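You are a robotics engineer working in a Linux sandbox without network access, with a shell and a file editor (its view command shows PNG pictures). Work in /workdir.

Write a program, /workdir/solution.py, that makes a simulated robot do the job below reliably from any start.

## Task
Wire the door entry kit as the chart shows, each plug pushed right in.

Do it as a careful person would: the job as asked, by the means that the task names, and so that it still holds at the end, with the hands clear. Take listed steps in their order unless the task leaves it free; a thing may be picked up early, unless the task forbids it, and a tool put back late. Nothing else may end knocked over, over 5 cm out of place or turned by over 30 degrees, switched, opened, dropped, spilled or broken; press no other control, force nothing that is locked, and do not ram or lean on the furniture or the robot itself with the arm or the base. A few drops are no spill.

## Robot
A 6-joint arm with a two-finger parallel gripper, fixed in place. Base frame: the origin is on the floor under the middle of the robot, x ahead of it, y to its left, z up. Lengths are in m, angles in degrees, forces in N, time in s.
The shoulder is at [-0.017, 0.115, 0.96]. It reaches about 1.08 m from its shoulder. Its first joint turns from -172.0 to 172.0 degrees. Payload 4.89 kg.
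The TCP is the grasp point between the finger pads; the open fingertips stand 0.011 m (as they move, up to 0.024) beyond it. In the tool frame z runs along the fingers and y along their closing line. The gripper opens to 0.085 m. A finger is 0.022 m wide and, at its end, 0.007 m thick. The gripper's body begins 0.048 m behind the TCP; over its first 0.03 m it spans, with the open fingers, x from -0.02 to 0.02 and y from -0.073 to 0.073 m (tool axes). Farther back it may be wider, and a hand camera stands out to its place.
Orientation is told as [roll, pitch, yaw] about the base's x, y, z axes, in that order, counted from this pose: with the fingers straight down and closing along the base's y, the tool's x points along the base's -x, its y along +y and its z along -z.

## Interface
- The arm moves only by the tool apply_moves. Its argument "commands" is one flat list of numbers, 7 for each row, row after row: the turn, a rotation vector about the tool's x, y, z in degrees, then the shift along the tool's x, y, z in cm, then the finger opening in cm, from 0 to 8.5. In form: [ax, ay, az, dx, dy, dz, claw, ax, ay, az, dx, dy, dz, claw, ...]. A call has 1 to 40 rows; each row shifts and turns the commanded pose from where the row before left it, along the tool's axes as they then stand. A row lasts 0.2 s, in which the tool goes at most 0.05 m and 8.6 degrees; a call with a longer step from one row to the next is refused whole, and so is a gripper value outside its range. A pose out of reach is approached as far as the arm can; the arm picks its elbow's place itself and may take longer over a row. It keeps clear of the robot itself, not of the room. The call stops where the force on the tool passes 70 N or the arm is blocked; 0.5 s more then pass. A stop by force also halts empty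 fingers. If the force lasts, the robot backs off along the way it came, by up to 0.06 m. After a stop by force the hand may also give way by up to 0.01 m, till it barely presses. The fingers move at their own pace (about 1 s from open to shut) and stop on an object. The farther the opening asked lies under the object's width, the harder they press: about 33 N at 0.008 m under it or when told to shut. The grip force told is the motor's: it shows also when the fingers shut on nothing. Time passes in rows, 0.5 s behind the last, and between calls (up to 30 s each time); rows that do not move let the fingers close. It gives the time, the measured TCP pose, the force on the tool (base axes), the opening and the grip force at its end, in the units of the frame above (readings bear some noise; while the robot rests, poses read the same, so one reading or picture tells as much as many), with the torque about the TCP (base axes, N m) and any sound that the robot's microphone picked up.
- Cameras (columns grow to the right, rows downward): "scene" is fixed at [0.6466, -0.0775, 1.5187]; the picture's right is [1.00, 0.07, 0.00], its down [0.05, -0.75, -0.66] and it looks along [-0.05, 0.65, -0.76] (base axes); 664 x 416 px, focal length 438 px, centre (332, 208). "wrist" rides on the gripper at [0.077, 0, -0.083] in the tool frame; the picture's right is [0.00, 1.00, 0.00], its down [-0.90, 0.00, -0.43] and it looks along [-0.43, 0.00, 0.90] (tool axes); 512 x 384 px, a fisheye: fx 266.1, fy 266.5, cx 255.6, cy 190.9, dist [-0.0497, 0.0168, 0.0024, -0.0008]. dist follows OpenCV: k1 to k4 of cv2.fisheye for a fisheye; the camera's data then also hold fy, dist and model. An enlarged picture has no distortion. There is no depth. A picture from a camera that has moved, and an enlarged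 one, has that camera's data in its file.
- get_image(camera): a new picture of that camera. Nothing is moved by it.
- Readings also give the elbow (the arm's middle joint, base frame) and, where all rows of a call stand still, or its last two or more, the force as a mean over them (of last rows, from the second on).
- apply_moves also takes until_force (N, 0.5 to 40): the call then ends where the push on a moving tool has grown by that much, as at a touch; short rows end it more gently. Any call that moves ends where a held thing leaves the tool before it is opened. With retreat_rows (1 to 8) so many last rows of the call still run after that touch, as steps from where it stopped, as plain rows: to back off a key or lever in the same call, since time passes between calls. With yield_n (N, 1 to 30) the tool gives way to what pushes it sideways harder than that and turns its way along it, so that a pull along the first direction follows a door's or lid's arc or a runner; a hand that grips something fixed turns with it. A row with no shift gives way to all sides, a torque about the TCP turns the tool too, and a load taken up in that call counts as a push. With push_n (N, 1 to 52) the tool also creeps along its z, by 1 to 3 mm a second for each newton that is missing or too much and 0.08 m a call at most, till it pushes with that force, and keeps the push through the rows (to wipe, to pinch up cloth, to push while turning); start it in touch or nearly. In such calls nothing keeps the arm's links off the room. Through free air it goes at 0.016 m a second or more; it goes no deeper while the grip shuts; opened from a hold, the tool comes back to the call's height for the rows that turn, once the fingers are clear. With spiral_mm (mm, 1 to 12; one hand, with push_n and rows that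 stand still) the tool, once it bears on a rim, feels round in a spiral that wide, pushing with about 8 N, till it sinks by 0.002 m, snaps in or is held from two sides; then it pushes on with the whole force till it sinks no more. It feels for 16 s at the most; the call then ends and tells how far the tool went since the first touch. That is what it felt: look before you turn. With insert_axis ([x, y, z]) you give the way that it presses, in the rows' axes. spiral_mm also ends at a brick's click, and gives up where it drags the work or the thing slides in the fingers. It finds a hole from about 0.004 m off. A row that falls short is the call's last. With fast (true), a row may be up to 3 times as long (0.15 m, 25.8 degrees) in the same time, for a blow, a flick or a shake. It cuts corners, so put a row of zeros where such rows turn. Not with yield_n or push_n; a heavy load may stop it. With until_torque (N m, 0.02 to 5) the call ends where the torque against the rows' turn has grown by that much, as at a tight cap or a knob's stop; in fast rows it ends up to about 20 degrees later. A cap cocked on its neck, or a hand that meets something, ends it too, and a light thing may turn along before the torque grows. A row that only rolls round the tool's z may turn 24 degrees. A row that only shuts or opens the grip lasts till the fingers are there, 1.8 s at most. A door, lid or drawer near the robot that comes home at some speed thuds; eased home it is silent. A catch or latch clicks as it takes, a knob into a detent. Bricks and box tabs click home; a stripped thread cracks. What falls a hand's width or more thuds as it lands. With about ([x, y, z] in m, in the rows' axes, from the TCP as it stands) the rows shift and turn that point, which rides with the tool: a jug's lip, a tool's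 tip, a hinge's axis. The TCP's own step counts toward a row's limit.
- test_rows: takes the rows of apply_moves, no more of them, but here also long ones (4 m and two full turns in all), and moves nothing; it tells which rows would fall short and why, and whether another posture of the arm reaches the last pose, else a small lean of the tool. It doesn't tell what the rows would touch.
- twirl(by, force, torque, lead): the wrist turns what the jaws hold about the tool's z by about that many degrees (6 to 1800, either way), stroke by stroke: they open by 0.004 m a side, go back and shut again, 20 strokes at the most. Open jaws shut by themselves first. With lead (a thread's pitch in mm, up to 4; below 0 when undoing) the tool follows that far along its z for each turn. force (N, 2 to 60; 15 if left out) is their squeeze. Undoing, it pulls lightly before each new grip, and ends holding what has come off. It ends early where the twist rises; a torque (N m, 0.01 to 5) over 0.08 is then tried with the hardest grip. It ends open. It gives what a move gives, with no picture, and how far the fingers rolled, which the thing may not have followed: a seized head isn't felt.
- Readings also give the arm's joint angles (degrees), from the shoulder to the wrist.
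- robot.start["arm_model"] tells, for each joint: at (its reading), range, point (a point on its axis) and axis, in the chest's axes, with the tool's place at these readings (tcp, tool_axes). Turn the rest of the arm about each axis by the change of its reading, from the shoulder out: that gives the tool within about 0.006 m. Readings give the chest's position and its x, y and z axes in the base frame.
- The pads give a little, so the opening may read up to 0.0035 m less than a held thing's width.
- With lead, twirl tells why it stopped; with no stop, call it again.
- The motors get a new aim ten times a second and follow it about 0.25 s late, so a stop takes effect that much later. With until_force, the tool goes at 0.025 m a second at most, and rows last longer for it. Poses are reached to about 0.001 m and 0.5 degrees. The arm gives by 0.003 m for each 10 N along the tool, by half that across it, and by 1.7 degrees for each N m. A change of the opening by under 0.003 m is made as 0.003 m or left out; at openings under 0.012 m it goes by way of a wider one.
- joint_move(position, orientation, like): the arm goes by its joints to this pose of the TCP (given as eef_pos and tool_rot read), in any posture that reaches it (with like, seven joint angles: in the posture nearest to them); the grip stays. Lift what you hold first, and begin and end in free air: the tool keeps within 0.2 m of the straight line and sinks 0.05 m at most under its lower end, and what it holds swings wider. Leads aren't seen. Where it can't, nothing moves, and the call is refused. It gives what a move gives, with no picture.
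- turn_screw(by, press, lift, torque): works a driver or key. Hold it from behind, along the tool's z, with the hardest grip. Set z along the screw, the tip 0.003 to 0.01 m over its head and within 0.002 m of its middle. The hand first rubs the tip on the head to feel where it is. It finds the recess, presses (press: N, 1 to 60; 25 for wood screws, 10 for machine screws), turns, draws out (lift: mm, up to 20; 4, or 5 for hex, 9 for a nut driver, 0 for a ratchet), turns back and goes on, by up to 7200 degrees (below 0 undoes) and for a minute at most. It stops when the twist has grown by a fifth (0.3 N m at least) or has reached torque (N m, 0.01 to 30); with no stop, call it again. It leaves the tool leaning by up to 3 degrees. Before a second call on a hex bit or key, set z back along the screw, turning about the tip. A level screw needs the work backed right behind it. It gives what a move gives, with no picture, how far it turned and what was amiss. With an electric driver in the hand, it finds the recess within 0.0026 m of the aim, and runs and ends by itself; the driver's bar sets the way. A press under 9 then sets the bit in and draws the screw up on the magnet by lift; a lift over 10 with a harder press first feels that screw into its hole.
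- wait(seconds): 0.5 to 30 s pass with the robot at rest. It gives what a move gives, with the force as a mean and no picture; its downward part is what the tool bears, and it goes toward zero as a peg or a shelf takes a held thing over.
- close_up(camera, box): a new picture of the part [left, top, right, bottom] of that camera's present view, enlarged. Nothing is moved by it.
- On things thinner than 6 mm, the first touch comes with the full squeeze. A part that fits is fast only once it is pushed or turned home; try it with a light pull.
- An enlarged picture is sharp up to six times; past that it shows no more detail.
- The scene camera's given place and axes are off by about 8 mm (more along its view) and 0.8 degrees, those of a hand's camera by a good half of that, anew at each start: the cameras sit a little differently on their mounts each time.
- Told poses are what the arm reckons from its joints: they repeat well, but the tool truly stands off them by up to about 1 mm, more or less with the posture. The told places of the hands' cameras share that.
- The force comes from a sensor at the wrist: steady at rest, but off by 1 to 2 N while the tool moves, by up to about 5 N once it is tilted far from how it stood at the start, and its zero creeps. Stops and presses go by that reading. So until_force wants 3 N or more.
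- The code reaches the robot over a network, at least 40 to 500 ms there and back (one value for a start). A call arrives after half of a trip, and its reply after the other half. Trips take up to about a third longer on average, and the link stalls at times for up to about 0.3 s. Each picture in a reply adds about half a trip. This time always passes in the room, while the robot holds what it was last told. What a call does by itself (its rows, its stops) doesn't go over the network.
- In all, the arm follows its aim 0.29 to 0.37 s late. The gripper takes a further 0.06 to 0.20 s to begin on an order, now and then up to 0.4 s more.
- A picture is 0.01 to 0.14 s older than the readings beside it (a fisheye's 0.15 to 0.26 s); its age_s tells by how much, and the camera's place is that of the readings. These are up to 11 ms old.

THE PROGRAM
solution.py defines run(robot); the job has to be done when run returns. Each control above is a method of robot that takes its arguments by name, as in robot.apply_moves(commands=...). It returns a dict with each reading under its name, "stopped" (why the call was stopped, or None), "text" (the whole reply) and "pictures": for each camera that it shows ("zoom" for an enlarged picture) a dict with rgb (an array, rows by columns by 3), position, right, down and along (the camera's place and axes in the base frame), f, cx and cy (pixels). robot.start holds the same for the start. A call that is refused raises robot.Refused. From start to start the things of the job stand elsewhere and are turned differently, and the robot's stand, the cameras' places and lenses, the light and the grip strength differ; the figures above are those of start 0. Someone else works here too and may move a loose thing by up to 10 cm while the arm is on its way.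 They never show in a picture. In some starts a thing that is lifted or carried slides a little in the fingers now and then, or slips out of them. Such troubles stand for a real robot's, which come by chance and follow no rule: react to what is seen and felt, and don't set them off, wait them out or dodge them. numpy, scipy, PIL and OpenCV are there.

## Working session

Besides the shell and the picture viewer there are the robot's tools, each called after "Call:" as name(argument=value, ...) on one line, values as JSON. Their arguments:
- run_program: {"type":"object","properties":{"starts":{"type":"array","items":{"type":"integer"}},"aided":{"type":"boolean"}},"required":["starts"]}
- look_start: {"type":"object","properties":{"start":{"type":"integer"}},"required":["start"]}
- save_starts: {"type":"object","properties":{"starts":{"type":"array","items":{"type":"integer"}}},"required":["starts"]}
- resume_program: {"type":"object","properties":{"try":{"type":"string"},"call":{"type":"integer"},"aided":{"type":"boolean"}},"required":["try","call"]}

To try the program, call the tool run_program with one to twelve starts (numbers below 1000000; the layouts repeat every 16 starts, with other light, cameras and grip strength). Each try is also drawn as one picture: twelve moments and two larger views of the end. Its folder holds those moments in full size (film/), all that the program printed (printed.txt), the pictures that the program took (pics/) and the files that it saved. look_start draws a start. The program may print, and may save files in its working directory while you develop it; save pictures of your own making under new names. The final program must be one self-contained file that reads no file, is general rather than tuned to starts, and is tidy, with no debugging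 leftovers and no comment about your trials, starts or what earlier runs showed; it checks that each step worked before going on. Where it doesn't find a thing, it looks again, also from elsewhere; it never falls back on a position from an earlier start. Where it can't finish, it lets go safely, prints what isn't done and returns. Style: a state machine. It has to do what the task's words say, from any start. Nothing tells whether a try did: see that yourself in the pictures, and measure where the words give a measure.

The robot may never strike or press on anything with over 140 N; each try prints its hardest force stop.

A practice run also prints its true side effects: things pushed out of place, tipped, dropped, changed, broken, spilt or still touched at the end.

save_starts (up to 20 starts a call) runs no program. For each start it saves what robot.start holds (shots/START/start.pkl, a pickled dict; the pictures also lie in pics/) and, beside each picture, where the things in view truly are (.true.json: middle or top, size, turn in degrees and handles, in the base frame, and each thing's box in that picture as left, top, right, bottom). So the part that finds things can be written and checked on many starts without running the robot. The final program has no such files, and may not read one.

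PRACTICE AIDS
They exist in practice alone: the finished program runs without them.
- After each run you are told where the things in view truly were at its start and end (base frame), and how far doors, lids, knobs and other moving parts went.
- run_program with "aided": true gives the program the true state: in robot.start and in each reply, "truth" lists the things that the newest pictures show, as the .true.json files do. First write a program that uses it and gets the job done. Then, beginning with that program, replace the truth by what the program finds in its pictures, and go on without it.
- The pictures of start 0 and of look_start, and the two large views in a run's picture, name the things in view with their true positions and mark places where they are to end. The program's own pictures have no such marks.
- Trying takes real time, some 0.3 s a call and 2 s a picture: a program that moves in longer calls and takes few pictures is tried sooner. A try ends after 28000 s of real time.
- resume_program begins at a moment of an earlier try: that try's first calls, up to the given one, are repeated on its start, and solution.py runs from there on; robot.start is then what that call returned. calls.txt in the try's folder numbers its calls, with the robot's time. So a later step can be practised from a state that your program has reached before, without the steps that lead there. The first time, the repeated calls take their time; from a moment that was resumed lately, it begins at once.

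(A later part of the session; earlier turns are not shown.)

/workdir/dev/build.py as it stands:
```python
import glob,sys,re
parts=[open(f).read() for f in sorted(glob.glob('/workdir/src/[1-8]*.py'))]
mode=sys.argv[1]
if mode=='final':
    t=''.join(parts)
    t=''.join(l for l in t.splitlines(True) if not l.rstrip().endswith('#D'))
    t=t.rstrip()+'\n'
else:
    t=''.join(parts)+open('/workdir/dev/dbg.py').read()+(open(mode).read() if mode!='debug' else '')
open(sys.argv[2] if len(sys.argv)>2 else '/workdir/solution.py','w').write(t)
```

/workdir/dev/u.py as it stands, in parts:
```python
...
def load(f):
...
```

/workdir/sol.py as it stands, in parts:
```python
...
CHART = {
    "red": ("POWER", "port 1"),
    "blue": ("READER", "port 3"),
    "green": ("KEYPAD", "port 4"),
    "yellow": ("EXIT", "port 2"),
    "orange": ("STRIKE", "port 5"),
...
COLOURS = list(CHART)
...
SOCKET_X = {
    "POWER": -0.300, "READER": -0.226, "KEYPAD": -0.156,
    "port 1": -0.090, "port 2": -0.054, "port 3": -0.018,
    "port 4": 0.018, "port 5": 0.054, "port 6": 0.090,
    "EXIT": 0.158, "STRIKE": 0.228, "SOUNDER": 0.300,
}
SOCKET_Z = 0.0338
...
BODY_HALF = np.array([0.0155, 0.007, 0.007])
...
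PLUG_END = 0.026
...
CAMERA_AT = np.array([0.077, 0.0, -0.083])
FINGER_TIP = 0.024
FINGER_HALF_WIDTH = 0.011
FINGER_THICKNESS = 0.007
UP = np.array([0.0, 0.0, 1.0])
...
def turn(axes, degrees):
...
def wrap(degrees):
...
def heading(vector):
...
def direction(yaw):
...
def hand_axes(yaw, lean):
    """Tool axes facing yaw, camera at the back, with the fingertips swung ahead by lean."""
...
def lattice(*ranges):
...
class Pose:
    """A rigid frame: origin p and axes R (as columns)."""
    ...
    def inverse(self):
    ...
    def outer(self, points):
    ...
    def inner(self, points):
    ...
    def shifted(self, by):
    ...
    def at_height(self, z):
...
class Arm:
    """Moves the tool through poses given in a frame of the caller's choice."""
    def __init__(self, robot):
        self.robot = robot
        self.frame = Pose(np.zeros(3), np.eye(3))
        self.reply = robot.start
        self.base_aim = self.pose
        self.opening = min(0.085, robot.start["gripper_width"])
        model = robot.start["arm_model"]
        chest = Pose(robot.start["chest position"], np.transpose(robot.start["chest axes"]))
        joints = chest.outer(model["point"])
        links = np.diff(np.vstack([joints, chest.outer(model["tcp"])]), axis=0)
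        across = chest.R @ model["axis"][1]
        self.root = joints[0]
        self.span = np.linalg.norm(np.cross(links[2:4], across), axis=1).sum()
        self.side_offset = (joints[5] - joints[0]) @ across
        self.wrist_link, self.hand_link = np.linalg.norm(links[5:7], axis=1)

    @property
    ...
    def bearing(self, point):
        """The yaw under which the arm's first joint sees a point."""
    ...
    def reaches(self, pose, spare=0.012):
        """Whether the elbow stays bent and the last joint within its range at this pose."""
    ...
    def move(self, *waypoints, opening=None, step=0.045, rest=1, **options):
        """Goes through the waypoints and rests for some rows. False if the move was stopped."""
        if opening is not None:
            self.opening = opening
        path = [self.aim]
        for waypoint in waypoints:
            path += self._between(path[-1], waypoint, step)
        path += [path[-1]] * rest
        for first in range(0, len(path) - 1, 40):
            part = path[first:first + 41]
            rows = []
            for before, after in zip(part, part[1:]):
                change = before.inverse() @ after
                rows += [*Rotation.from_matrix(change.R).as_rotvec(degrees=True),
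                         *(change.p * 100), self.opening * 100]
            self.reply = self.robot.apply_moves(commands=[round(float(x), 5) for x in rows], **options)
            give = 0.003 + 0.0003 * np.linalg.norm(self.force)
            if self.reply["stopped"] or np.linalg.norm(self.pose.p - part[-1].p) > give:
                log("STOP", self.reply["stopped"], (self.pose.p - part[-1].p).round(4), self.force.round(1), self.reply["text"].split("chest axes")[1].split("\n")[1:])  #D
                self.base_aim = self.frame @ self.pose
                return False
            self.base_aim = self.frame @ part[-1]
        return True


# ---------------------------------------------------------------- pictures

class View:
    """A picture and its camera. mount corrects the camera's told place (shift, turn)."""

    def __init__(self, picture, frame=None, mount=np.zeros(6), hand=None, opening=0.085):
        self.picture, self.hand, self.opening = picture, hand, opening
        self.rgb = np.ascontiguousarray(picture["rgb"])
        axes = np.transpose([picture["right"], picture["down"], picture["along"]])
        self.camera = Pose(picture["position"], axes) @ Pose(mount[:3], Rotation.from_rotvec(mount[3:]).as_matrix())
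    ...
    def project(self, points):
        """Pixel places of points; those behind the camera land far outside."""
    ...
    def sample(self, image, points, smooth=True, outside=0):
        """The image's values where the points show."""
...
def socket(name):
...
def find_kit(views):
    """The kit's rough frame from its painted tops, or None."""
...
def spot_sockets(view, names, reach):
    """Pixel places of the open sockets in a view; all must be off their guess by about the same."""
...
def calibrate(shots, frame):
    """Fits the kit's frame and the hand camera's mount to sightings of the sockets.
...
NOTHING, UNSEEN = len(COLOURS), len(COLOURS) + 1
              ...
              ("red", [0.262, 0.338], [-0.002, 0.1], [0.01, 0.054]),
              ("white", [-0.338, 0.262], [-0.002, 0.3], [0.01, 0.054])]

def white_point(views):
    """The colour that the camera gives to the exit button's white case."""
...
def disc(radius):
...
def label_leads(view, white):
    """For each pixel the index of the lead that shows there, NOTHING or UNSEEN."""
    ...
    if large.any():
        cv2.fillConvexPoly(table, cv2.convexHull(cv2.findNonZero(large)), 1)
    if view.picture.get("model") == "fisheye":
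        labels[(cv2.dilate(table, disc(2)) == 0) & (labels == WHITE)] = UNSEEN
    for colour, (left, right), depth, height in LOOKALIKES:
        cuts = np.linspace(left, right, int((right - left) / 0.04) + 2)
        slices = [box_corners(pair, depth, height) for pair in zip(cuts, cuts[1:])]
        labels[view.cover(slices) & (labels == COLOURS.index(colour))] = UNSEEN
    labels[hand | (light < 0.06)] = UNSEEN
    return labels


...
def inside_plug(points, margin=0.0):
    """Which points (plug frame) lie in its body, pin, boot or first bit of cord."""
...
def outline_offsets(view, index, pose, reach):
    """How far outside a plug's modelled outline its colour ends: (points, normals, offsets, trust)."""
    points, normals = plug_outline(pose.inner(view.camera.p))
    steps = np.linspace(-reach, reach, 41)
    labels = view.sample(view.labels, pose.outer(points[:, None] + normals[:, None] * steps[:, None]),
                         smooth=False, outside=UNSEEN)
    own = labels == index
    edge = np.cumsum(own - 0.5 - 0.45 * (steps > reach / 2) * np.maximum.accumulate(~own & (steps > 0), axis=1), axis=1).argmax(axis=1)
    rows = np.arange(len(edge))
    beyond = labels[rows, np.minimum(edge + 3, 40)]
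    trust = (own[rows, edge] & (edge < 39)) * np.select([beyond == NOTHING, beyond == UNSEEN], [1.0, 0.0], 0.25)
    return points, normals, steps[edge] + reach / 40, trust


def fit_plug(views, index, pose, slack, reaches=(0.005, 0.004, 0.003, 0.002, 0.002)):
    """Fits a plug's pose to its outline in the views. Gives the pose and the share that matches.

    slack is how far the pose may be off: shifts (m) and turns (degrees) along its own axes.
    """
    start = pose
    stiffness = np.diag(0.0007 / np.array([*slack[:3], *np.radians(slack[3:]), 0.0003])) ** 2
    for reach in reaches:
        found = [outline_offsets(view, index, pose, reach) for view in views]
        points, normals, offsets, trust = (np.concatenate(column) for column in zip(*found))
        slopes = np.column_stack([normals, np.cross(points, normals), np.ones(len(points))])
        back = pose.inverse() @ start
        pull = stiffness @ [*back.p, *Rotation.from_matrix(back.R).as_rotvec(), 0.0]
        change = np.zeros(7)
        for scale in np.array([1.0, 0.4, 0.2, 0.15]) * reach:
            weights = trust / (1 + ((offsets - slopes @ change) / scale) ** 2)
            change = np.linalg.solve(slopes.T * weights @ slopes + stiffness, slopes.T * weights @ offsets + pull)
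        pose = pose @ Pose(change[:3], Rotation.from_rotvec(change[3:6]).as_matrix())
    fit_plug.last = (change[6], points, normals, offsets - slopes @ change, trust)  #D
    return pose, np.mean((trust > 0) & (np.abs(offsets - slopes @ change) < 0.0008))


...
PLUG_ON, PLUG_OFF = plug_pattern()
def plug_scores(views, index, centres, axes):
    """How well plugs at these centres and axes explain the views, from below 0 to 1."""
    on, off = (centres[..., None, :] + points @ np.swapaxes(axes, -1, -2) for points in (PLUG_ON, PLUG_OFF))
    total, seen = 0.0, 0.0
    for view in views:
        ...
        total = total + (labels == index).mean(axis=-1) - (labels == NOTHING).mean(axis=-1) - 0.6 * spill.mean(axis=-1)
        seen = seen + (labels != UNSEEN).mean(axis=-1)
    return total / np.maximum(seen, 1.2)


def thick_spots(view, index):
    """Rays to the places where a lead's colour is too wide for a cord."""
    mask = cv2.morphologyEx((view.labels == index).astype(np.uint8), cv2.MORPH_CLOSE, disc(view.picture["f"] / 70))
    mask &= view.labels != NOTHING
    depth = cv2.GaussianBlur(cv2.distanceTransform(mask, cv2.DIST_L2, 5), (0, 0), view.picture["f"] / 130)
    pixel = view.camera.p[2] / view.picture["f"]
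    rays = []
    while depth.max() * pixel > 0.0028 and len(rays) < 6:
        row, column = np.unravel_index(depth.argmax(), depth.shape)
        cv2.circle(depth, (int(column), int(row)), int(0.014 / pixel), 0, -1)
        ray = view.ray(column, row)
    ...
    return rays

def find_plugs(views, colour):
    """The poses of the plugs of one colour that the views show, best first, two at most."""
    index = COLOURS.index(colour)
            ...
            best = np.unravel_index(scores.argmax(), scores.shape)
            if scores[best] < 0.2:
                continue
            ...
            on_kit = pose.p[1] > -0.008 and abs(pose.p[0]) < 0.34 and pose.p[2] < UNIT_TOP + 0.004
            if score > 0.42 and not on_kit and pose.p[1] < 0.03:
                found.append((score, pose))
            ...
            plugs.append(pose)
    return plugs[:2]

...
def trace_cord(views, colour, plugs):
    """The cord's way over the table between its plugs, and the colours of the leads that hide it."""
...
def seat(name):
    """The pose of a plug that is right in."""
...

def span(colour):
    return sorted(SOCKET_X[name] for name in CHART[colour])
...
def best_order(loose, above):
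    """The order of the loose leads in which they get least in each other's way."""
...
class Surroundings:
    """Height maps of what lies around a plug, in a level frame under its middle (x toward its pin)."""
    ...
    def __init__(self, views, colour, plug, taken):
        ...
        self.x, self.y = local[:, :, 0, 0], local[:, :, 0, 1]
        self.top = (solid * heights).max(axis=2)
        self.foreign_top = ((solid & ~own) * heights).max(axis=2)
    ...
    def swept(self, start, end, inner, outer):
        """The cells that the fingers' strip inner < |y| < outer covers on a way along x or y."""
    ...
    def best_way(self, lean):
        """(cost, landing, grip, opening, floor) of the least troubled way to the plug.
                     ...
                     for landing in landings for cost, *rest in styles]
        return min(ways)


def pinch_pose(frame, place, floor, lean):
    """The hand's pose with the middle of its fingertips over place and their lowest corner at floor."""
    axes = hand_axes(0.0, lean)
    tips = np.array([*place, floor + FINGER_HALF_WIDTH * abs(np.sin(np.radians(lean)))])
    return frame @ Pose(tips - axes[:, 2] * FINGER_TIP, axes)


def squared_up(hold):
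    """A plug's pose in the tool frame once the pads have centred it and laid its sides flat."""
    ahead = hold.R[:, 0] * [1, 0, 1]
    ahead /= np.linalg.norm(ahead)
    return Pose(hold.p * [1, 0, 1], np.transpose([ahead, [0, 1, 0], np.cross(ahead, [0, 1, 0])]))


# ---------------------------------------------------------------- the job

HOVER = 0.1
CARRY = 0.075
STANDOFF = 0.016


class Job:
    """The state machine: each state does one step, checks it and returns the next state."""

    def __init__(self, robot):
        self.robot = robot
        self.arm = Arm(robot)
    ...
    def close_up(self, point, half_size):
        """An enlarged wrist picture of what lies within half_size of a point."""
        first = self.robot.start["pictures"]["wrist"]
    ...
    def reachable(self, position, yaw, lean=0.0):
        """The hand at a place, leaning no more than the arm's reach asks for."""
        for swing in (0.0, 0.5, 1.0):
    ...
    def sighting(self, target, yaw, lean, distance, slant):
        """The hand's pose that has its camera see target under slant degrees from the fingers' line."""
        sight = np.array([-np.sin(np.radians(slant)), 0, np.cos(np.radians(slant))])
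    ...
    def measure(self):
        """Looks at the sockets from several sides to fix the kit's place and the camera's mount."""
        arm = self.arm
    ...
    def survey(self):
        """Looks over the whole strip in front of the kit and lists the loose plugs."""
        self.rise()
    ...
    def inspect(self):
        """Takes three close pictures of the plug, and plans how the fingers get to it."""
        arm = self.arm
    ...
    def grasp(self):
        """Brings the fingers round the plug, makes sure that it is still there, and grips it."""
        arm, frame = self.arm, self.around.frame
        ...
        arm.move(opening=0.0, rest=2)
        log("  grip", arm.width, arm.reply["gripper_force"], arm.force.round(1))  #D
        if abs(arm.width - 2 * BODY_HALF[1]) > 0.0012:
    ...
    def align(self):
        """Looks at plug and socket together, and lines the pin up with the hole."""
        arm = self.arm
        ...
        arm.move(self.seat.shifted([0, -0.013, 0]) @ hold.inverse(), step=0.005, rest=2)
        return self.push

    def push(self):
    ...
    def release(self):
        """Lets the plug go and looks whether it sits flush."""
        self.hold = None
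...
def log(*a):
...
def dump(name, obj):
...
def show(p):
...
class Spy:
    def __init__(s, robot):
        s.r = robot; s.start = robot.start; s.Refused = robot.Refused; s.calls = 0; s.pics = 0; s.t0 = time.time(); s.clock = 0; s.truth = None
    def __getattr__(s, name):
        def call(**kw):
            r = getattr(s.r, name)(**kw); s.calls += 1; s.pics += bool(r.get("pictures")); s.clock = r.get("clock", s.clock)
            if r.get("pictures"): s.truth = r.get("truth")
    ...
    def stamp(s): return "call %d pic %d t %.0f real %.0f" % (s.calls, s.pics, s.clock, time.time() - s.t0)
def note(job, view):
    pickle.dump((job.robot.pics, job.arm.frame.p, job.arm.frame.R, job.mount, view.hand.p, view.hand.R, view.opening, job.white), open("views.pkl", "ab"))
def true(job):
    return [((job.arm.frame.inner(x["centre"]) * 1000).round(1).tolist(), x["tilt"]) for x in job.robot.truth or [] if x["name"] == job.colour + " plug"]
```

View /tmp/m.png

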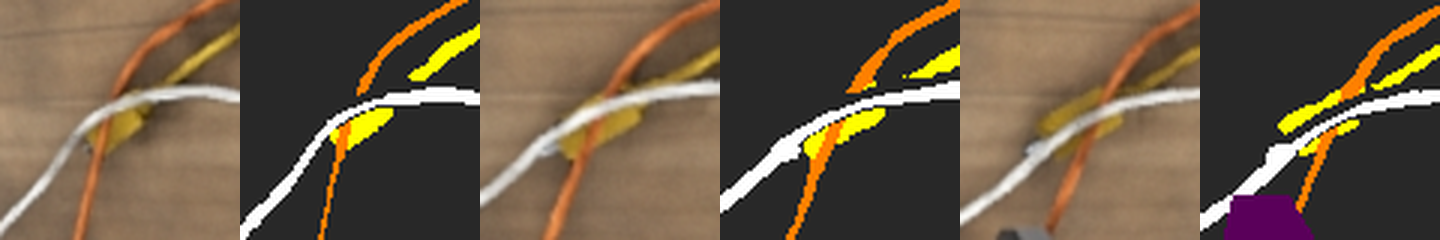

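```bash
cd /workdir && cp -r src src_v1 && python3 - <<'E'
from dev.ed import sub
f='src/20_arm.py'
sub(f,'''        links = np.diff(np.vstack([joints, chest.outer(model["tcp"])]), axis=0)
        across = chest.R @ model["axis"][1]
        self.root = joints[0]
        self.span = np.linalg.norm(np.cross(links[2:4], across), axis=1).sum()
        self.side_offset = (joints[5] - joints[0]) @ across
        self.wrist_link, self.hand_link = np.linalg.norm(links[5:7], axis=1)
''','''        axes = np.array(model["axis"]) @ chest.R.T
        self.root = joints[0]
        self.span = np.linalg.norm(np.cross(np.diff(joints[2:5], axis=0), axes[1]), axis=1).sum()
        self.side_offset = axes[1] @ (joints[5] - joints[0])
        self.wrist_link, self.hand_link = np.abs(axes[5:7] @ (chest.outer(model["tcp"]) - joints[5]))
''')
sub(f,'''            give = 0.003 + 0.0003''','''            give = 0.008 + 0.0004''')
sub(f,'''            self.base_aim = self.frame @ part[-1]
        return True
''','''            self.base_aim = self.frame @ part[-1]
        return True

    def settle(self, pose, tolerance=0.0005, **options):
        """Goes to a pose in free air, and corrects until the tool reads as being there."""
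        self.move(pose, rest=3, **options)
        for _ in range(4):
            self.base_aim = self.frame @ self.pose
            if np.abs(self.pose.p - pose.p).max() < tolerance:
                return True
            self.move(pose, rest=2)
        return np.linalg.norm(self.pose.p - pose.p) < 0.002
''')
f='src/50_label.py'
sub(f,'''              ("white", [-0.338, 0.262], [-0.002, 0.3], [0.01, 0.054])]''',
'''              ("white", [-0.338, -0.115], [-0.002, 0.3], [0.01, 0.054]),
              ("white", [-0.115, 0.338], [-0.002, 0.3], [0.048, 0.054]),
              ("white", [0.115, 0.262], [-0.002, 0.3], [0.01, 0.054])]''')
sub(f,'''    labels[hand | (light < 0.06)] = UNSEEN
''','''    lowest = cv2.erode(labels, disc(2.6 * zoom))
    highest = cv2.dilate(np.where(labels < NOTHING, labels, 0).astype(np.uint8), disc(2.6 * zoom))
    seams = (labels == NOTHING) & (lowest < highest)
    labels[seams | hand | (light < 0.06)] = UNSEEN
''')
f='src/60_plug.py'
sub(f,'''(points, normals, offsets, trust)."""''','''(points, normals, offsets, trust, seen)."""''')
sub(f,'''    return points, normals, steps[edge] + reach / 40, trust
''','''    seen = (labels[:, np.abs(steps) < 0.0008] != UNSEEN).all(axis=1)
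    return points, normals, steps[edge] + reach / 40, trust, seen
''')
sub(f,'''points, normals, offsets, trust = (np''','''points, normals, offsets, trust, seen = (np''')
sub(f,'''    return pose, np.mean((trust > 0) & (np.abs(offsets - slopes @ change) < 0.0008))''',
'''    matched = seen & (trust > 0) & (np.abs(offsets - slopes @ change) < 0.0008)
    return pose, matched.mean() / max(seen.mean(), 0.4)''')
sub(f,'''    mask = cv2.morphologyEx((view.labels == index).astype(np.uint8), cv2.MORPH_CLOSE, disc(view.picture["f"] / 70))
    mask &= view.labels != NOTHING
    depth = cv2.GaussianBlur(cv2.distanceTransform(mask, cv2.DIST_L2, 5), (0, 0), view.picture["f"] / 130)
    pixel = view.camera.p[2] / view.picture["f"]
''','''    pixel = view.camera.p[2] / view.picture["f"]
    mask = cv2.morphologyEx((view.labels == index).astype(np.uint8), cv2.MORPH_CLOSE, disc(0.005 / pixel))
    mask &= view.labels != NOTHING
    depth = cv2.GaussianBlur(cv2.distanceTransform(mask, cv2.DIST_L2, 5), (0, 0), view.picture["f"] / 130)
''')
sub(f,'''def find_plugs(views, colour):
    """The poses of the plugs of one colour that the views show, best first, two at most."""''',
'''def find_plugs(views, colour, least_score):
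    """The poses of what looks like a plug of one colour in the views, best first."""''')
sub(f,'''scores[best] < 0.2:''','''scores[best] < least_score - 0.2:''')
sub(f,'''score > 0.42 and''','''score > least_score and''')
sub(f,'''    return plugs[:2]''','''    return plugs''')

f='src/75_grasp.py'
sub(f,'''        self.top = (solid''','''        self.cord = local[solid & own & (local[..., 0] < -PLUG_END)]
        self.top = (solid''')
sub(f,'''        return min(ways)

''','''        return min(ways)

    def way_out(self, landing, grip):
        """How far the gripped plug has to back out from under cords before it is lifted."""
        nose = (self.x > min(landing[0], grip)) & (self.x < PLUG_END + 0.002) & (np.abs(self.y) < 0.009)
        over = nose & (self.foreign_top > self.plug.p[2] + 0.002)
        if landing[0] > grip or not over.any():
            return 0.0
        return PLUG_END + 0.006 - max(self.x[over].min(), grip)

    def cord_grip(self):
        """(cost, frame, floor) of the freest place to pinch the cord, x toward the plug."""
        best = (np.inf, None, 0.0)
        for spot in self.cord[::max(1, len(self.cord) // 60)]:
            piece = self.cord[np.linalg.norm((self.cord - spot)[:, :2], axis=1) < 0.012]
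            middle = piece.mean(axis=0)
            spread, axes = np.linalg.eigh((piece - middle)[:, :2].T @ (piece - middle)[:, :2] / len(piece))
            if spread[0] > 0.0024 ** 2 or spread[1] < 0.0045 ** 2 or middle[0] > -PLUG_END - 0.009:
                continue
            place = Pose(middle * [1, 1, 0], turn("z", heading(axes[:, 1] * -np.sign(axes[:, 1] @ middle[:2]))))
            cells = np.abs(place.inner(np.dstack([self.x, self.y, 0 * self.x])))
            under = (cells[..., 0] < FINGER_HALF_WIDTH + 0.002) & (cells[..., 1] < 0.009 + FINGER_THICKNESS)
            floor = max(0.0006, middle[2] - 0.008)
            cost = (self.foreign_top > floor)[under].sum() + 0.1 * self.unknown[under].sum() + 60 * np.hypot(*middle[:2])
            if cost < best[0] and self.fixed_top[under].max() < floor:
                best = (cost, self.frame @ place, floor)
        return best

''')
sub(f,'''def squared_up(hold):
    """A plug's pose in the tool frame once the pads have centred it and laid its sides flat."""
    ahead = hold.R[:, 0] * [1, 0, 1]
    ahead /= np.linalg.norm(ahead)
    return Pose(hold.p * [1, 0, 1], np.transpose([ahead, [0, 1, 0], np.cross(ahead, [0, 1, 0])]))
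''','''def roll_in_hand(hold):
    return np.degrees(np.arctan2(-hold.R[1, 2], hold.R[1, 1]))


def squared_up(hold, width):
    """A plug's pose in the tool frame once the pads have centred it; a wide grip holds it by its edges."""
    ahead = hold.R[:, 0] * [1, 0, 1]
    ahead /= np.linalg.norm(ahead)
    roll = np.degrees(np.arcsin(min(1.0, width / (2 * np.hypot(*BODY_HALF[1:]))))) - 45
    roll = np.sign(roll_in_hand(hold)) * roll if roll > 3 else 0.0
    return Pose(hold.p * [1, 0, 1], np.transpose([ahead, [0, 1, 0], np.cross(ahead, [0, 1, 0])]) @ turn("x", roll))


def free_spot(views, colour, near, tethers):
    """A bare place on the table close to near, within the cord's reach of the sockets in tethers."""
    cell = 0.002
    floor = lattice(np.arange(-0.38, 0.38, cell), np.arange(-0.26, -0.02, cell), [0.012])[:, :, 0]
    busy = np.zeros(floor.shape[:2], bool)
    for view in views:
        labels = view.sample(view.labels, floor, smooth=False, outside=UNSEEN)
        busy |= (labels < NOTHING) & (labels != COLOURS.index(colour)) & (np.abs(floor[..., 0] - view.camera.p[0]) < 0.12)
    merit = np.minimum(ndimage.distance_transform_edt(~busy) * cell, 0.035)
    merit -= 0.08 * np.linalg.norm((floor - near)[..., :2], axis=-1) + (np.abs(floor[..., 1] + 0.145) > 0.065)
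    for name in tethers:
        merit -= np.linalg.norm(floor - socket(name), axis=-1) > 0.27
    return floor[np.unravel_index(merit.argmax(), merit.shape)]
''')
E
cat > src/80_job.py <<'E'
# ---------------------------------------------------------------- the job

HOVER = 0.1
CARRY = 0.075
STANDOFF = 0.02
SNAG_FORCE = 5
PUSH_FORCE = 48
TRIES_PER_LEAD = 12


class Job:
    """The state machine: each state does one step, checks it and returns the next state."""

    def __init__(self, robot):
        self.robot = robot
        self.arm = Arm(robot)
        self.first_pose = self.arm.pose
        self.guess, self.looks = None, 0
        self.mount, self.white = np.zeros(6), None
        self.seated, self.pushed_again = set(), set()
        self.views, self.loose, self.above = [], {}, {}
        self.tries = dict.fromkeys(COLOURS, 0)
        self.searches = dict.fromkeys(COLOURS, 0)
        self.troubles, self.phantoms = [], []
        self.colour = self.target = self.plug = self.hold = self.seat = None
        self.around = self.way = None
        self.lean = self.misses = self.snags = 0

    # ---- looking

    def shot(self):
        picture = self.robot.get_image(camera="wrist")["pictures"]["wrist"]
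        return picture, self.arm.frame @ self.arm.pose, self.arm.width

    def labelled(self, picture, opening):
        view = View(picture, self.arm.frame, self.mount, self.arm.pose, opening)
        view.labels = label_leads(view, self.white)
        note(self, view)  #D
        return view

    def close_up(self, point, half_size):
        """An enlarged wrist picture of what lies within half_size of a point."""
        first = self.robot.start["pictures"]["wrist"]
        view = View(first, mount=self.mount)
        view.camera = self.arm.pose @ self.first_pose.inverse() @ view.camera
        half = min(170.0, half_size * first["f"] / np.linalg.norm(point - view.camera.p))
        middle = np.clip(view.project(point), half, np.array(view.rgb.shape[1::-1]) - half)
        box = [int(edge) for edge in (*(middle - half), *(middle + half))]
        picture = self.robot.close_up(camera="wrist", box=box)["pictures"]["zoom"]
        return self.labelled(picture, self.arm.width + 0.003 * (self.hold is not None))

    def see_hold(self):
        """The held plug's pose in the tool frame (None if it doesn't show there), and the picture."""
        hand, index = self.arm.pose, COLOURS.index(self.colour)
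        expected = hand @ squared_up(self.hold, self.arm.width)
        view = self.close_up(expected.outer([0.006, 0, 0]), 0.038)
        plug, match = fit_plug([view], index, expected, [0.003, 0.0005, 0.001, 0.3, 4, 0.5])
        if match < 0.8:
            for slide, pitch in itertools.product((-0.008, -0.004, 0.0, 0.004, 0.008), (-20, 0, 20)):
                guess = expected @ Pose([slide, 0, 0], turn("y", pitch))
                other, other_match = fit_plug([view], index, guess, [0.004, 0.0005, 0.003, 0.3, 12, 0.5])
                if other_match > match + 0.05:
                    plug, match = other, other_match
        log("  hold", show(expected), "d", show(expected.inverse() @ plug), round(match, 2), true(self, plug))  #D
        return (hand.inverse() @ plug if match > 0.45 else None), view

    def gap(self, colour, name):
        """How far the plug stands out of a socket, seen from above; inf if none is in it."""
        self.arm.move(self.reachable([SOCKET_X[name], -0.005, HOVER], 90), opening=0.03, rest=3)
        view = self.close_up(seat(name).outer([-0.006, 0, 0]), 0.04)
        fits = [fit_plug([view], COLOURS.index(colour), seat(name) @ Pose([-out, 0, 0], turn("x", roll)),
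                         [0.006, 0.001, 0.0001, 3, 0.3, 15]) for out in (0.0, 0.005) for roll in (0, 30, -30)]
        plug, match = max(fits, key=lambda fit: round(fit[1], 1))
        log("  gap", name, show(plug), round(match, 2), true(self, plug))  #D
        return seat(name).p[1] - plug.p[1] if match > 0.45 else np.inf

    # ---- moving

    def reachable(self, position, yaw, lean=0.0):
        """The hand at a place, leaning no more than the arm's reach asks for."""
        for swing in (0.0, 0.5, 1.0):
            for more in np.arange(lean, 36, 3.0):
                pose = Pose(position, hand_axes(yaw + swing * wrap(self.arm.bearing(position) - yaw), more))
                if self.arm.reaches(pose):
                    return pose
        return pose

    def sighting(self, target, yaw, lean, distance, slant):
        """The hand's pose that has its camera see target under slant degrees from the fingers' line."""
        sight = np.array([-np.sin(np.radians(slant)), 0, np.cos(np.radians(slant))])
        for more in np.arange(lean, 46, 2.5):
            axes = hand_axes(yaw, more)
            pose = Pose(np.asarray(target) - axes @ (CAMERA_AT + distance * sight), axes)
            if self.arm.reaches(pose):
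                break
        return pose

    def rise(self, height=HOVER):
        aim = self.arm.aim
        if aim.p[2] < height - 0.002:
            self.arm.move(aim.at_height(height), step=0.02, rest=0)

    # ---- bookkeeping

    def open_sockets(self, colour):
        return [name for name in CHART[colour] if name not in self.seated]

    def holding(self):
        return self.arm.width > 2 * BODY_HALF[1] - 0.0025

    def count_near(self, notes, colour, plug):
        return sum(noted == colour and np.linalg.norm(place - plug.p) < 0.015 for noted, place in notes)

    def take_stock(self, views, colour):
        """Notes a lead's loose plugs, and forgets any socket that turns out to be empty."""
        for name in set(CHART[colour]) & self.seated:
            body = seat(name).outer(PLUG_ON[:36] * [1, 0.5, 0.5])
            labels = np.array([view.sample(view.labels, body, smooth=False, outside=UNSEEN)
                               for view in views if abs(view.camera.p[0] - SOCKET_X[name]) < 0.2])
            if (labels == NOTHING).sum() > 10 + 3 * (labels == COLOURS.index(colour)).sum():
                log("  EMPTY", name)  #D
                self.seated.remove(name)
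        self.loose.pop(colour, None)
        wanted = len(self.open_sockets(colour))
        if wanted and self.tries[colour] < TRIES_PER_LEAD:
            plugs = [plug for plug in find_plugs(views, colour, 0.25)
                     if not any(inside_plug(seat(name).inner(plug.p), 0.005) for name in self.seated)
                     and not self.count_near(self.phantoms, colour, plug)]
            log("  ", colour, *map(show, plugs))  #D
            self.loose[colour] = plugs[:wanted]

    # ---- states

    def locate(self):
        """Finds the kit roughly: in the start's pictures, else in new ones from other places."""
        if self.looks > 6:
            return self.finish
        pictures = self.robot.start["pictures"].values()
        if self.looks:
            swing = Pose(np.zeros(3), turn("z", (0, 20, -25, 45, -50, 10, -10)[self.looks]))
            self.arm.move(self.arm.aim.at_height(self.first_pose.p[2]))
            place = swing.outer(self.first_pose.p) + 0.06 * UP
            self.arm.move(self.reachable(place, heading(place), 10), rest=3)
            pictures = [self.robot.get_image(camera=name)["pictures"][name] for name in ("scene", "wrist")]
        self.looks += 1
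        self.guess = find_kit([View(picture) for picture in pictures])
        return self.locate if self.guess is None else self.confirm

    def confirm(self):
        """Makes sure of the kit's place from above before the hand goes near."""
        for _ in range(2):
            views = []
            for x in (-0.02, 0.22):
                place = [*self.guess.outer([x, -0.1, 0])[:2], self.first_pose.p[2]]
                self.arm.move(self.reachable(place, heading(self.guess.R[:, 1]), 12), rest=3)
                views.append(View(self.shot()[0]))
            before, self.guess = self.guess, find_kit(views)
            if self.guess is None:
                break
            if np.linalg.norm(self.guess.p - before.p) < 0.05:
                return self.measure
        return self.locate

    def measure(self):
        """Looks at the sockets from several sides to fix the kit's place and the camera's mount."""
        arm = self.arm
        base, arm.frame = arm.frame, self.guess
        shots = []
        for x, *look in ((0.22, 90, 25, 0.2, 25), (0.2, 140, 20, 0.2, 28), (0.05, 40, 30, 0.2, 28),
                         (0, 90, -5, 0.2, 42), (0, 90, 38, 0.18, 12), (-0.05, 140, 30, 0.2, 28),
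                         (-0.2, 40, 20, 0.2, 28), (-0.22, 90, 25, 0.2, 25)):
            arm.move(self.sighting([x, 0, SOCKET_Z], *look), rest=3)
            if arm.reply["stopped"]:
                break
            shots.append(self.shot())
        fit = None if arm.reply["stopped"] else calibrate(shots, arm.frame)
        if fit is None:
            arm.frame = base
            return self.locate
        arm.frame, self.mount = fit
        self.white = white_point([View(picture, arm.frame, self.mount, arm.frame.inverse() @ hand, opening)
                                  for picture, hand, opening in shots])
        return self.survey

    def survey(self):
        """Looks over the whole strip in front of the kit and lists the loose plugs."""
        self.rise()
        self.views = []
        stations = np.array([-0.33, -0.165, 0.0, 0.165, 0.33])
        for x in stations if self.arm.aim.p[0] < 0 else stations[::-1]:
            self.arm.move(self.reachable([x, -0.14, 0.175], 90, -8), opening=0.085, rest=2)
            self.views.append(self.labelled(self.shot()[0], self.arm.width))
        for colour in COLOURS:
            self.take_stock(self.views, colour)
        self.above = {colour: trace_cord(self.views, colour, plugs)[1]
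                      for colour, plugs in self.loose.items() if len(plugs) == 2}
        return self.choose

    def search(self):
        """Looks for a missing plug from nearer by, and each time from another distance to the kit."""
        y = (-0.1, -0.2, -0.05, -0.28)[self.searches[self.colour] % 4]
        self.searches[self.colour] += 1
        self.phantoms = [note for note in self.phantoms if note[0] != self.colour]
        views = []
        for x in np.linspace(-0.45, 0.45, 13) * (1 if self.arm.aim.p[0] < 0 else -1):
            self.arm.move(self.reachable([x, y + 0.03, 0.135], 90), opening=0.085, rest=2)
            views.append(self.close_up(np.array([x, y, 0.0]), 0.14))
        self.take_stock(views, self.colour)
        return self.choose

    def choose(self):
        """Picks the next plug and its socket: a begun lead first, and of a lead the end that goes ahead."""
        if not self.loose:
            return self.verify
        begun = [colour for colour in self.loose if len(self.open_sockets(colour)) == 1]
        found = {colour: plugs for colour, plugs in self.loose.items() if plugs}
        self.colour = begun[0] if begun else best_order(found or self.loose, self.above)[0]
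        self.tries[self.colour] += 1
        plugs = sorted(self.loose[self.colour], key=lambda plug: plug.p[0])
        if not plugs:
            return self.search
        sockets = sorted(self.open_sockets(self.colour), key=SOCKET_X.get)
        end = -1 if np.mean([plug.p[0] for plug in plugs]) < np.mean(span(self.colour)) else 0
        if self.count_near(self.troubles, self.colour, plugs[end]) > 2:
            end = -1 - end
        entered = [pair for pair in itertools.product(plugs, sockets) if in_socket(*pair)]
        self.plug, self.target = entered[0] if entered else (plugs[end], sockets[end])
        log("CHOOSE", self.colour, self.target, show(self.plug))  #D
        return self.inspect

    def inspect(self):
        """Takes three close pictures of the plug, and plans how the fingers get to it."""
        arm = self.arm
        yaw = heading(self.plug.R[:, 0])
        facing = 90 + np.clip(wrap(yaw - 90), -60, 60)
        left = direction(facing + 90) * (1 if (arm.aim.p - self.plug.p) @ direction(facing + 90) > 0 else -1)
        views = []
        for ahead, aside in ((0.035, 0.055), (0.035, -0.055), (-0.005, 0.0)):
            place = self.plug.p + ahead * direction(facing) + aside * left
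            arm.move(self.reachable([*place[:2], HOVER + 0.005], facing), opening=0.023, rest=3)
            views.append(self.close_up(self.plug.p - 0.012 * direction(yaw), 0.085))
        plugs = [plug for plug in find_plugs(views, self.colour, 0.42) if np.linalg.norm(plug.p - self.plug.p) < 0.04
                 and not any(inside_plug(seat(name).inner(plug.p), 0.003) for name in self.seated)]
        log("  inspect", *map(show, plugs), true(self, self.plug))  #D
        if not plugs:
            self.phantoms.append((self.colour, self.plug.p))
            return self.survey
        self.plug = plugs[0]
        self.around = Surroundings(views, self.colour, self.plug, self.seated)
        cost = np.inf
        nose_up = np.degrees(np.arcsin(self.plug.R[2, 0]))
        for self.lean in np.arange(np.clip(nose_up, 0, 30), 31, 2.0):
            pinch = pinch_pose(self.around.frame, (0.0, 0.0), self.plug.p[2] - BODY_HALF[2], self.lean)
            pushing = seat(self.target).shifted([0, 0.012, 0]) @ squared_up(pinch.inverse() @ self.plug, 0).inverse()
            if all(map(arm.reaches, (pinch, pinch.at_height(HOVER), pushing, pushing.at_height(HOVER)))):
                cost, *self.way = self.around.best_way(self.lean)
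                log("  way", round(cost, 1), (np.hstack(self.way) * 1000).round(1), "lean", round(self.lean, 1))  #D
                break
        failures = self.count_near(self.troubles, self.colour, self.plug)
        self.troubles.append((self.colour, self.plug.p))
        tug_cost = self.around.cord_grip()[0] + 14
        if cost > 10: log("  tugcost", round(tug_cost, 1))  #D
        if np.isfinite(cost) and np.isfinite(tug_cost):
            return self.grasp if (cost < tug_cost) == (failures % 3 < 2) else self.tug
        return self.grasp if np.isfinite(cost) else self.tug if np.isfinite(tug_cost) else self.survey

    def grasp(self):
        """Brings the fingers round the plug, makes sure that it is still there, and grips it."""
        arm, frame = self.arm, self.around.frame
        landing, grip, opening, floor = self.way
        level = self.plug.p[2] + BODY_HALF[2] + 0.002
        places = [(landing, level), ((landing[0], 0.0), level)] if landing[1] else []
        places += [((landing[0], 0.0), floor)] + ([((grip, 0.0), floor)] if landing[0] != grip else [])
        path = [pinch_pose(frame, *place, self.lean) for place in places]
        clear = max(level, self.around.top[self.around.swept(landing, landing, -1, 0.022)].max()) + 0.006
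        arm.move(path[0].at_height(HOVER), opening=opening, rest=0)
        if not (arm.settle(pinch_pose(frame, landing, clear, self.lean), 0.001, step=0.02)
                and arm.move(*path, step=0.005, rest=2, until_force=7)):
            return self.back_off
        view = self.close_up(self.plug.p, 0.036)
        plug, match = fit_plug([view], COLOURS.index(self.colour), self.plug, [0.006, 0.003, 0.0002, 4, 1, 12])
        log("  between", show(plug), round(match, 2))  #D
        if match < 0.4:
            return self.back_off
        moved = frame.inner(plug.p)[0]
        if abs(moved) > 0.002 and not in_socket(plug, self.target):
            arm.move(arm.aim.shifted(moved * frame.R[:, 0]), step=0.005, until_force=7)
        arm.move(opening=0.0, rest=2)
        hold = arm.pose.inverse() @ plug
        widest = 0.0205 if abs(roll_in_hand(hold)) > 12 else 0.0152
        log("  grip", arm.width, arm.reply["gripper_force"], round(roll_in_hand(hold)))  #D
        if not self.holding() or arm.width > widest:
            return self.back_off
        self.hold = squared_up(hold, arm.width)
        self.misses = self.snags = 0
        if in_socket(plug, self.target):
            self.seat = (arm.pose @ self.hold).shifted([0, seat(self.target).p[1] - plug.p[1], 0])
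            return self.push
        return self.lift

    def tug(self):
        """Takes the cord behind a plug that the fingers can't get at, and draws the plug out by it."""
        arm = self.arm
        _, frame, floor = self.around.cord_grip()
        facing = frame if frame.R[1, 0] > -0.5 else frame @ Pose(np.zeros(3), turn("z", 180))
        for lean in np.arange(0.0, 31, 3.0):
            pinch = pinch_pose(facing, (0.0, 0.0), floor, lean)
            if arm.reaches(pinch):
                break
        arm.settle(pinch.at_height(HOVER), 0.001, opening=0.016)
        arm.move(pinch, step=0.005, until_force=6)
        if arm.pose.p[2] > pinch.p[2] + 0.004:
            return self.back_off
        arm.move(opening=0.0, rest=2)
        log("  TUG", show(frame), floor, arm.width)  #D
        if not 0.001 < arm.width < 0.008:
            return self.back_off
        self.hold = arm.pose.inverse() @ frame.shifted(0.04 * frame.R[:, 0] + (floor + BODY_HALF[2]) * UP)
        out = pinch.shifted(0.035 * UP - 0.04 * frame.R[:, 0])
        out.p[1] = min(out.p[1], max(pinch.p[1], -0.07))
        if not arm.move(out, out.at_height(HOVER + 0.015), step=0.01, until_force=SNAG_FORCE):
            self.snags = 2
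        return self.put_down

    def lift(self):
        """Backs the plug out from under any cord, and lifts it over the other leads."""
        arm = self.arm
        out = arm.aim.shifted(0.002 * UP - self.around.way_out(*self.way[:2]) * self.around.frame.R[:, 0])
        free = arm.move(out, out.shifted((CARRY - self.plug.p[2]) * UP), step=0.01, until_force=SNAG_FORCE)
        if not self.holding():
            return self.back_off
        return self.carry if free else self.put_down

    def carry(self):
        """Carries the plug to just before its socket; after a snag, once more by a higher way."""
        arm = self.arm
        here, goal = arm.aim @ self.hold, seat(self.target)
        height = CARRY + 0.08 * self.snags
        lane = np.clip(here.p[1], -0.15, -0.1)
        start = arm.aim.shifted([0.2 * (goal.p[0] - here.p[0]), min(0.0, lane - here.p[1]), height - here.p[2]])
        path = [Pose([goal.p[0], y, z], goal.R) @ self.upright_hold().inverse()
                for y, z in ((lane, height), (-0.055, CARRY), (goal.p[1] - STANDOFF, goal.p[2]))]
        origin = arm.aim
        free = arm.move(start, *path, step=0.02, until_force=SNAG_FORCE)
        if not self.holding():
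            return self.back_off
        if free:
            return self.align
        back = origin.at_height(max(HOVER, arm.aim.p[2])).p - arm.aim.p
        arm.move(arm.aim.shifted(back * [0, 0, 1] + back * [1, 1, 0] * min(1.0, 0.05 / (np.hypot(*back[:2]) + 1e-9))),
                 step=0.01, until_force=SNAG_FORCE)
        self.snags += 1
        return self.carry if self.snags < 2 else self.put_down

    def upright_hold(self):
        """The held plug's pose in the tool frame, without the roll that a round pin doesn't mind."""
        return self.hold @ Pose(np.zeros(3), turn("x", -roll_in_hand(self.hold)))

    def align(self):
        """Looks at plug and socket together, and lines the pin up with the hole."""
        arm = self.arm
        self.seat = seat(self.target)
        arm.settle(self.seat.shifted([0, -STANDOFF, 0]) @ self.upright_hold().inverse(), 0.002, step=0.005)
        hold, view = self.see_hold()
        if not self.holding():
            return self.back_off
        if hold is None or self.misses > 4:
            return self.put_down
        self.hold = hold
        for place in spot_sockets(view, [self.target], (0.003, 0.003)).values():
            ray = view.ray(*place)
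            self.seat = self.seat.shifted(view.camera.p - ray * view.camera.p[1] / ray[1] - socket(self.target))
        log("  socket", ((self.seat.p - seat(self.target).p) * 1000).round(1))  #D
        self.seat = self.seat.shifted((0.0, 0.0015, -0.0015, 0.003, -0.003)[self.misses] * UP)
        ready = self.seat.shifted([0, -0.013, 0]) @ self.upright_hold().inverse()
        if not arm.reaches(ready.shifted([0, 0.02, 0]), 0.003) or ready.R[1, 2] < -0.3:
            return self.put_down
        arm.settle(ready, step=0.005)
        return self.enter

    def press(self, depth, idle):
        """Aims the plug at a depth past its seat. Gives how far short of the seat it stays, and the force."""
        home = self.seat @ self.upright_hold().inverse()
        self.arm.move(Pose(home.p + [0, depth, 0], self.arm.aim.R), step=0.002, rest=2)
        log("  press", depth, ((self.arm.pose.p - home.p) * 1000).round(1), (self.arm.force - idle).round(1), self.arm.reply.get("heard"))  #D
        return (home.p - self.arm.pose.p)[1], (idle - self.arm.force)[1]

    def enter(self):
        """Feeds the pin in gently; if it stays on the rim, aims anew."""
        self.idle = self.arm.force
        short, _ = self.press(-0.003, self.idle)
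        if short < 0.0076:
            return self.push
        self.misses += 1
        log("  MISS")  #D
        return self.align

    def push(self):
        """Pushes harder and harder until the plug snaps home, then eases off."""
        arm = self.arm
        for depth in np.arange(0.001, 0.02, 0.003):
            short, force = self.press(depth, self.idle)
            snapped = "snap" in str(arm.reply.get("heard"))
            if snapped or force > PUSH_FORCE or short < -0.003 or arm.reply["stopped"]:
                break
        self.press(0.0008 - short, self.idle)
        if not snapped:
            log("  NOSNAP")  #D
            hold = self.see_hold()[0]
            if hold is None or not in_socket(arm.pose @ hold, self.target):
                self.misses += 1
                return self.align
        self.home = snapped or force > PUSH_FORCE or short < -0.003
        return self.release

    def release(self):
        """Lets the plug go and looks whether it sits flush."""
        self.hold = None
        self.arm.move(opening=self.arm.width + 0.007, rest=2)
        self.rise()
        if self.gap(self.colour, self.target) < 0.003 and self.home:
            self.seated.add(self.target)
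            self.phantoms = []
            log("  SEATED", self.colour, self.target)  #D
        return self.survey

    def put_down(self):
        """Lays what the hand holds on a bare place of the table, pin toward the kit."""
        arm = self.arm
        here = arm.aim @ self.hold
        spot = free_spot(self.views, self.colour, here.p, set(CHART[self.colour]) & self.seated)
        log("  PUTDOWN", spot.round(3))  #D
        above = self.reachable([spot[0], spot[1] + self.hold.p[0], HOVER + 0.005], 90)
        away = arm.aim.shifted([0, min(0.0, -0.05 - here.p[1]), 0])
        arm.move(away, away.at_height(max(HOVER, away.p[2])), above, step=0.02, until_force=SNAG_FORCE)
        arm.move(arm.aim.at_height(FINGER_TIP + 0.004), step=0.005, until_force=SNAG_FORCE)
        return self.back_off

    def back_off(self):
        """Opens the fingers where they are, near the table, and starts over."""
        self.hold = None
        self.arm.move(opening=max(0.021, self.arm.width + 0.004), rest=2)
        return self.survey

    def verify(self):
        """Looks closely at every plug once more; one that isn't flush is done again."""
        owner = {name: colour for colour in COLOURS for name in CHART[colour]}
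        names = sorted(self.seated - self.pushed_again, key=SOCKET_X.get, reverse=bool(self.arm.aim.p[0] > 0))
        doubtful = {name for name in names if self.gap(owner[name], name) > 0.003}
        log("  DOUBTFUL", doubtful)  #D
        self.seated -= doubtful
        self.pushed_again |= doubtful
        return self.survey if doubtful else self.finish

    def finish(self):
        """Takes the hand clear and reports."""
        if self.white is not None:
            self.rise()
            self.arm.move(self.reachable([self.arm.aim.p[0] / 2, -0.2, 0.25], 90), opening=0.085)
        missing = [f"{colour} lead to {name}" for colour in COLOURS for name in self.open_sockets(colour)]
        print("Not done: " + ", ".join(missing) if missing else "All six leads are wired.")
        return None


def run(robot):
    robot = Spy(robot)  #D
    job = Job(robot)
    state = job.locate
    state = resumed(job, state)  #D
    while state is not None:
        checkpoint(job, state)  #D
        state = state()
E
python3 - <<'E'
from dev.ed import sub
sub('src/70_plan.py','''def span(colour):''','''def in_socket(plug, name):
    """Whether the plug's pin is at least part way in a socket."""
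    along, *across = seat(name).inner(plug.p)
    return along > -0.007 and np.hypot(*across) < 0.006 and plug.R[1, 0] > 0.95


def span(colour):''')
sub('src/80_job.py','''        self.lean = self.misses = self.snags = 0
''','''        self.lean = self.misses = self.snags = 0
        self.idle, self.home = np.zeros(3), False
''')
sub('src/80_job.py','''            return self.push
        return self.lift''','''            self.idle = arm.force
            return self.push
        return self.lift''')
sub('src/80_job.py','''self.seat = (arm.pose @ self.hold).shifted''','''self.seat = (arm.pose @ self.upright_hold()).shifted''')
t=open('dev/dbg.py').read()
t=t[:t.index('def true(job)')]+'''def true(job, near):
    T = [(job.arm.frame.inner(x["centre"]), x["tilt"]) for x in job.robot.truth or [] if x["name"].endswith(" plug")]
    T = [(np.linalg.norm(p - near.p), ((p - near.p) * 1000).round(1).tolist(), t) for p, t in T]
    return "T%s %s" % min(T)[1:] if T and min(T)[0] < 0.02 else ""
RESUME = None
KEEP = "mount white seated pushed_again tries searches troubles phantoms looks".split()
def checkpoint(job, state):
    log(state.__name__, job.robot.stamp())
    if state.__name__ == "survey":
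        d = {k: getattr(job, k) for k in KEEP}
        d["poses"] = [(p.p, p.R) for p in (job.arm.frame, job.arm.base_aim)]; d["opening"] = job.arm.opening
        st = dict(job.robot.start); w = dict(st["pictures"]["wrist"]); w["rgb"] = w["rgb"].shape; st["pictures"] = {"wrist": w}; st.pop("truth", None)
        d["start"] = st
        pickle.dump((job.robot.calls, d), open("check.pkl", "ab"))
def resumed(job, state):
    if RESUME is None: return state
    d = RESUME[1]
    for k in KEEP:
        if k in d: setattr(job, k, d[k])
    job.tries = {k: min(v, 2) for k, v in job.tries.items()}
    job.arm.frame, job.arm.base_aim = (Pose(*p) for p in d["poses"]); job.arm.opening = d["opening"]; job.arm.reply = job.robot.r.start
    return job.survey
'''
t=t.replace("s.clock = 0; s.truth = None\n","""s.clock = 0; s.truth = None
        if RESUME:
            s.calls = RESUME[0]; s.start = RESUME[1]["start"]; w = s.start["pictures"]["wrist"]; w["rgb"] = np.zeros(w["rgb"], np.uint8)
""")
open('dev/dbg.py','w').write(t)
open('dev/resume.py','w').write('''import sys,pickle,base64,subprocess
d,call=sys.argv[1],int(sys.argv[2])
f=open('runs/%s/check.pkl'%d,'rb');L=[]
try:
    while True: L.append(pickle.load(f))
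except EOFError: pass
r=[x for x in L if x[0]<=call][-1]
open('/tmp/res.py','w').write('import base64\\nRESUME=pickle.loads(base64.b64decode(%r))\\n'%base64.b64encode(pickle.dumps(r)))
subprocess.run(['python3','dev/build.py','/tmp/res.py']);print('resume at call',r[0])
''')
E
python3 dev/build.py debug sol.py && python3 dev/build.py debug && python3 - <<'E'
from dev.data import *
V=views('runs/008_start13',[186,187,188,189,190])
t=time.time()
for c in COLOURS: print(c,*map(show,find_plugs(V,c,0.25)))
print(time.time()-t, free_spot(V,'yellow',np.array([.2,-.12,0]),['port 2']))
for ids,c in (([85,86,87],'red'),([142,143,144],'yellow'),([166,167,168],'orange')):
    V=views('runs/008_start0',ids);P=find_plugs(V,c,0.42);print(*map(show,P))
    S=Surroundings(V,c,P[0],[]);w=S.best_way(0);g=S.cord_grip();print(w,S.way_out(*w[1:3]),g[0],g[1] and show(g[1]),g[2])
E
```

```text
red [-298.6 -16.5 32.7 | 89.9 2.0 2.0 s0.96] [-89.9 -12.5 33.4 | 92.2 -5.4 4.7 s0.81]
blue [-224.8 -13.0 34.5 | 89.7 16.2 -11.6 s0.81]
green
yellow [-52.1 -17.2 35.2 | 93.1 5.3 -11.1 s0.78]
orange [229.4 -19.1 30.1 | 86.7 0.7 -17.9 s0.71] [54.3 -24.9 35.4 | 88.9 2.3 -5.9 s0.63]
white [90.0 -18.0 35.6 | 88.5 -2.2 -9.8 s0.90] [300.6 -16.0 34.7 | 93.7 -3.5 -18.3 s0.84]
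0.44316816329956055 [ 0.172 -0.094  0.012]
[-43.3 -91.6 12.1 | -9.3 14.9 22.1 s0.98]
(np.float64(2.119999999999996), (np.float64(-0.009999999999999953), 0.0), -0.002, 0.023, np.float64(0.006419315381997477)) 0.019499999999999906 2.128137760952673 [-78.3 -85.5 0.0 | -13.4 0.0 0.0] 0.013060046189376347
[201.9 -166.7 7.5 | 13.7 -0.4 -4.8 s0.95]
(np.float64(14.2), (0.012, -0.026), -0.002, 0.023, np.float64(0.00566773240746099)) 0.0 4.231159543511266 [133.2 -182.4 0.0 | 11.6 0.0 0.0] 0.0006
[217.7 -34.8 7.2 | 50.1 -0.8 -3.1 s0.99]
(np.float64(0.0), (-0.002, 0.0), -0.002, 0.023, np.float64(0.001467871827075239)) 0.0119999999999999 2.1272622767958698 [195.1 -62.1 0.0 | 50.4 0.0 0.0] 0.0006
```

```bash
cd /workdir && python3 - <<'E'
from dev.data import *
V=views('runs/008_start13',[186,187,188,189,190])
P=np.array([.2026,-.1196,.007])
axes=turn('z',np.arange(0,360,10.)[:,None])
s=plug_scores(V[2:],3,np.tile(P,(36,1)),axes);print(s.max())
p,m=fit_plug(V[2:],3,Pose(P,axes[s.argmax()]),[0.005, 0.005, 0.004, 12, 10, 15]);print(show(p),m,plug_scores(V[2:],3,p.p,p.R))
for v in V[2:]:
    print(np.bincount(v.sample(v.labels,p.outer(PLUG_ON),False),minlength=8),[(v.camera.p+r*(v.camera.p[2]-.007)).round(3) for r in thick_spots(v,3)])
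E
```

```text
0.1818181818181818
[202.2 -120.4 8.2 | 27.1 0.7 8.9] 0.40625000000000006 0.1428571428571429
[ 0  0  0 17  5 14  5  7] [array([-0.058,  0.002,  0.007]), array([-0.059, -0.018,  0.007])]
[ 0  0  0 10  3 12 14  9] []
[ 0  0  0 14  4  8  6 16] []
```

```bash
cd /workdir && python3 - <<'E'
from dev.ed import sub
sub('src/60_plug.py','''seen = seen + (labels != UNSEEN).mean(axis=-1)''','''seen = seen + 0.5 * (labels != UNSEEN).mean(axis=-1) + 0.5 * np.isin(labels, [index, NOTHING]).mean(axis=-1)''')
open('dev/sum.py','w').write('''import sys,re,glob
for d in sorted(sum((glob.glob('runs/'+a) for a in sys.argv[1:]),[]),key=lambda s:int(s.split('start')[1])):
    L=open(d+'/log.txt').read().splitlines()
    st=[l for l in L if re.match(r'\\w+ call',l)]
    try: pr=open(d+'/printed.txt').read().strip()[-300:]
    except Exception: pr='?'
    F=[-float(re.findall(r'\\[([^\\]]*)\\]',l)[1].split()[1]) for l in L if l.startswith('  press')]
    G=[l.split()[2] for l in L if l.startswith('  grip')]
    print('==',d[5:],st[-1],'|',pr,'| Fmax',max(F,default=0),'grip',G[:1])
    cur=[];out=[];call=''
    def flush():
        if cur: out.append(' '.join(cur))
    for l in L:
        if re.match(r'\\w+ call',l): call=l.split()[2]+'/'+l.split()[4]
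        w=l.split()
        if l.startswith('CHOOSE'): flush();cur=[w[1][0]+':'+(w[2][:3] if w[2]!='port' else w[3])]
        elif w and w[0] in('MISS','NOSNAP','EMPTY','HEARD','search','tug','put_down','back_off','STOP','locate') and call!='0/0': cur.append((w[0] if w[0] not in('STOP','HEARD','EMPTY') else '<'+l[:46].strip()+'>')+'@'+call)
        elif l.startswith('  way') and float(w[1])>8: cur.append('w'+w[1])
        elif l.startswith('  inspect') and '|' not in l: cur.append('phantom@'+call)
        elif l.startswith('  grip') and abs(float(w[1])-.014)>.0012: cur.append('width'+w[1])
        elif l.startswith('  DOUBTFUL {'): cur.append(l.strip())
        elif l.startswith('  hold'):
            v=[float(x) for x in re.findall(r'\\[([^\\]]*)\\]',l)[1].replace('|','').split()];m=float(l.split(']')[2].split()[0])
            if max(map(abs,v[:3]))>1.8 or abs(v[4])>3 or m<0.7: cur.append('slid(%.1f,%.1f,%.0f,m%.2f)@%s'%(v[0],v[2],v[4],m,call))
    flush();print('   ',', '.join(out))
''')
E
python3 dev/build.py debug sol.py && python3 dev/build.py debug; python3 -m pyflakes solution.py 2>/dev/null | head
```

```text
(no output)
```

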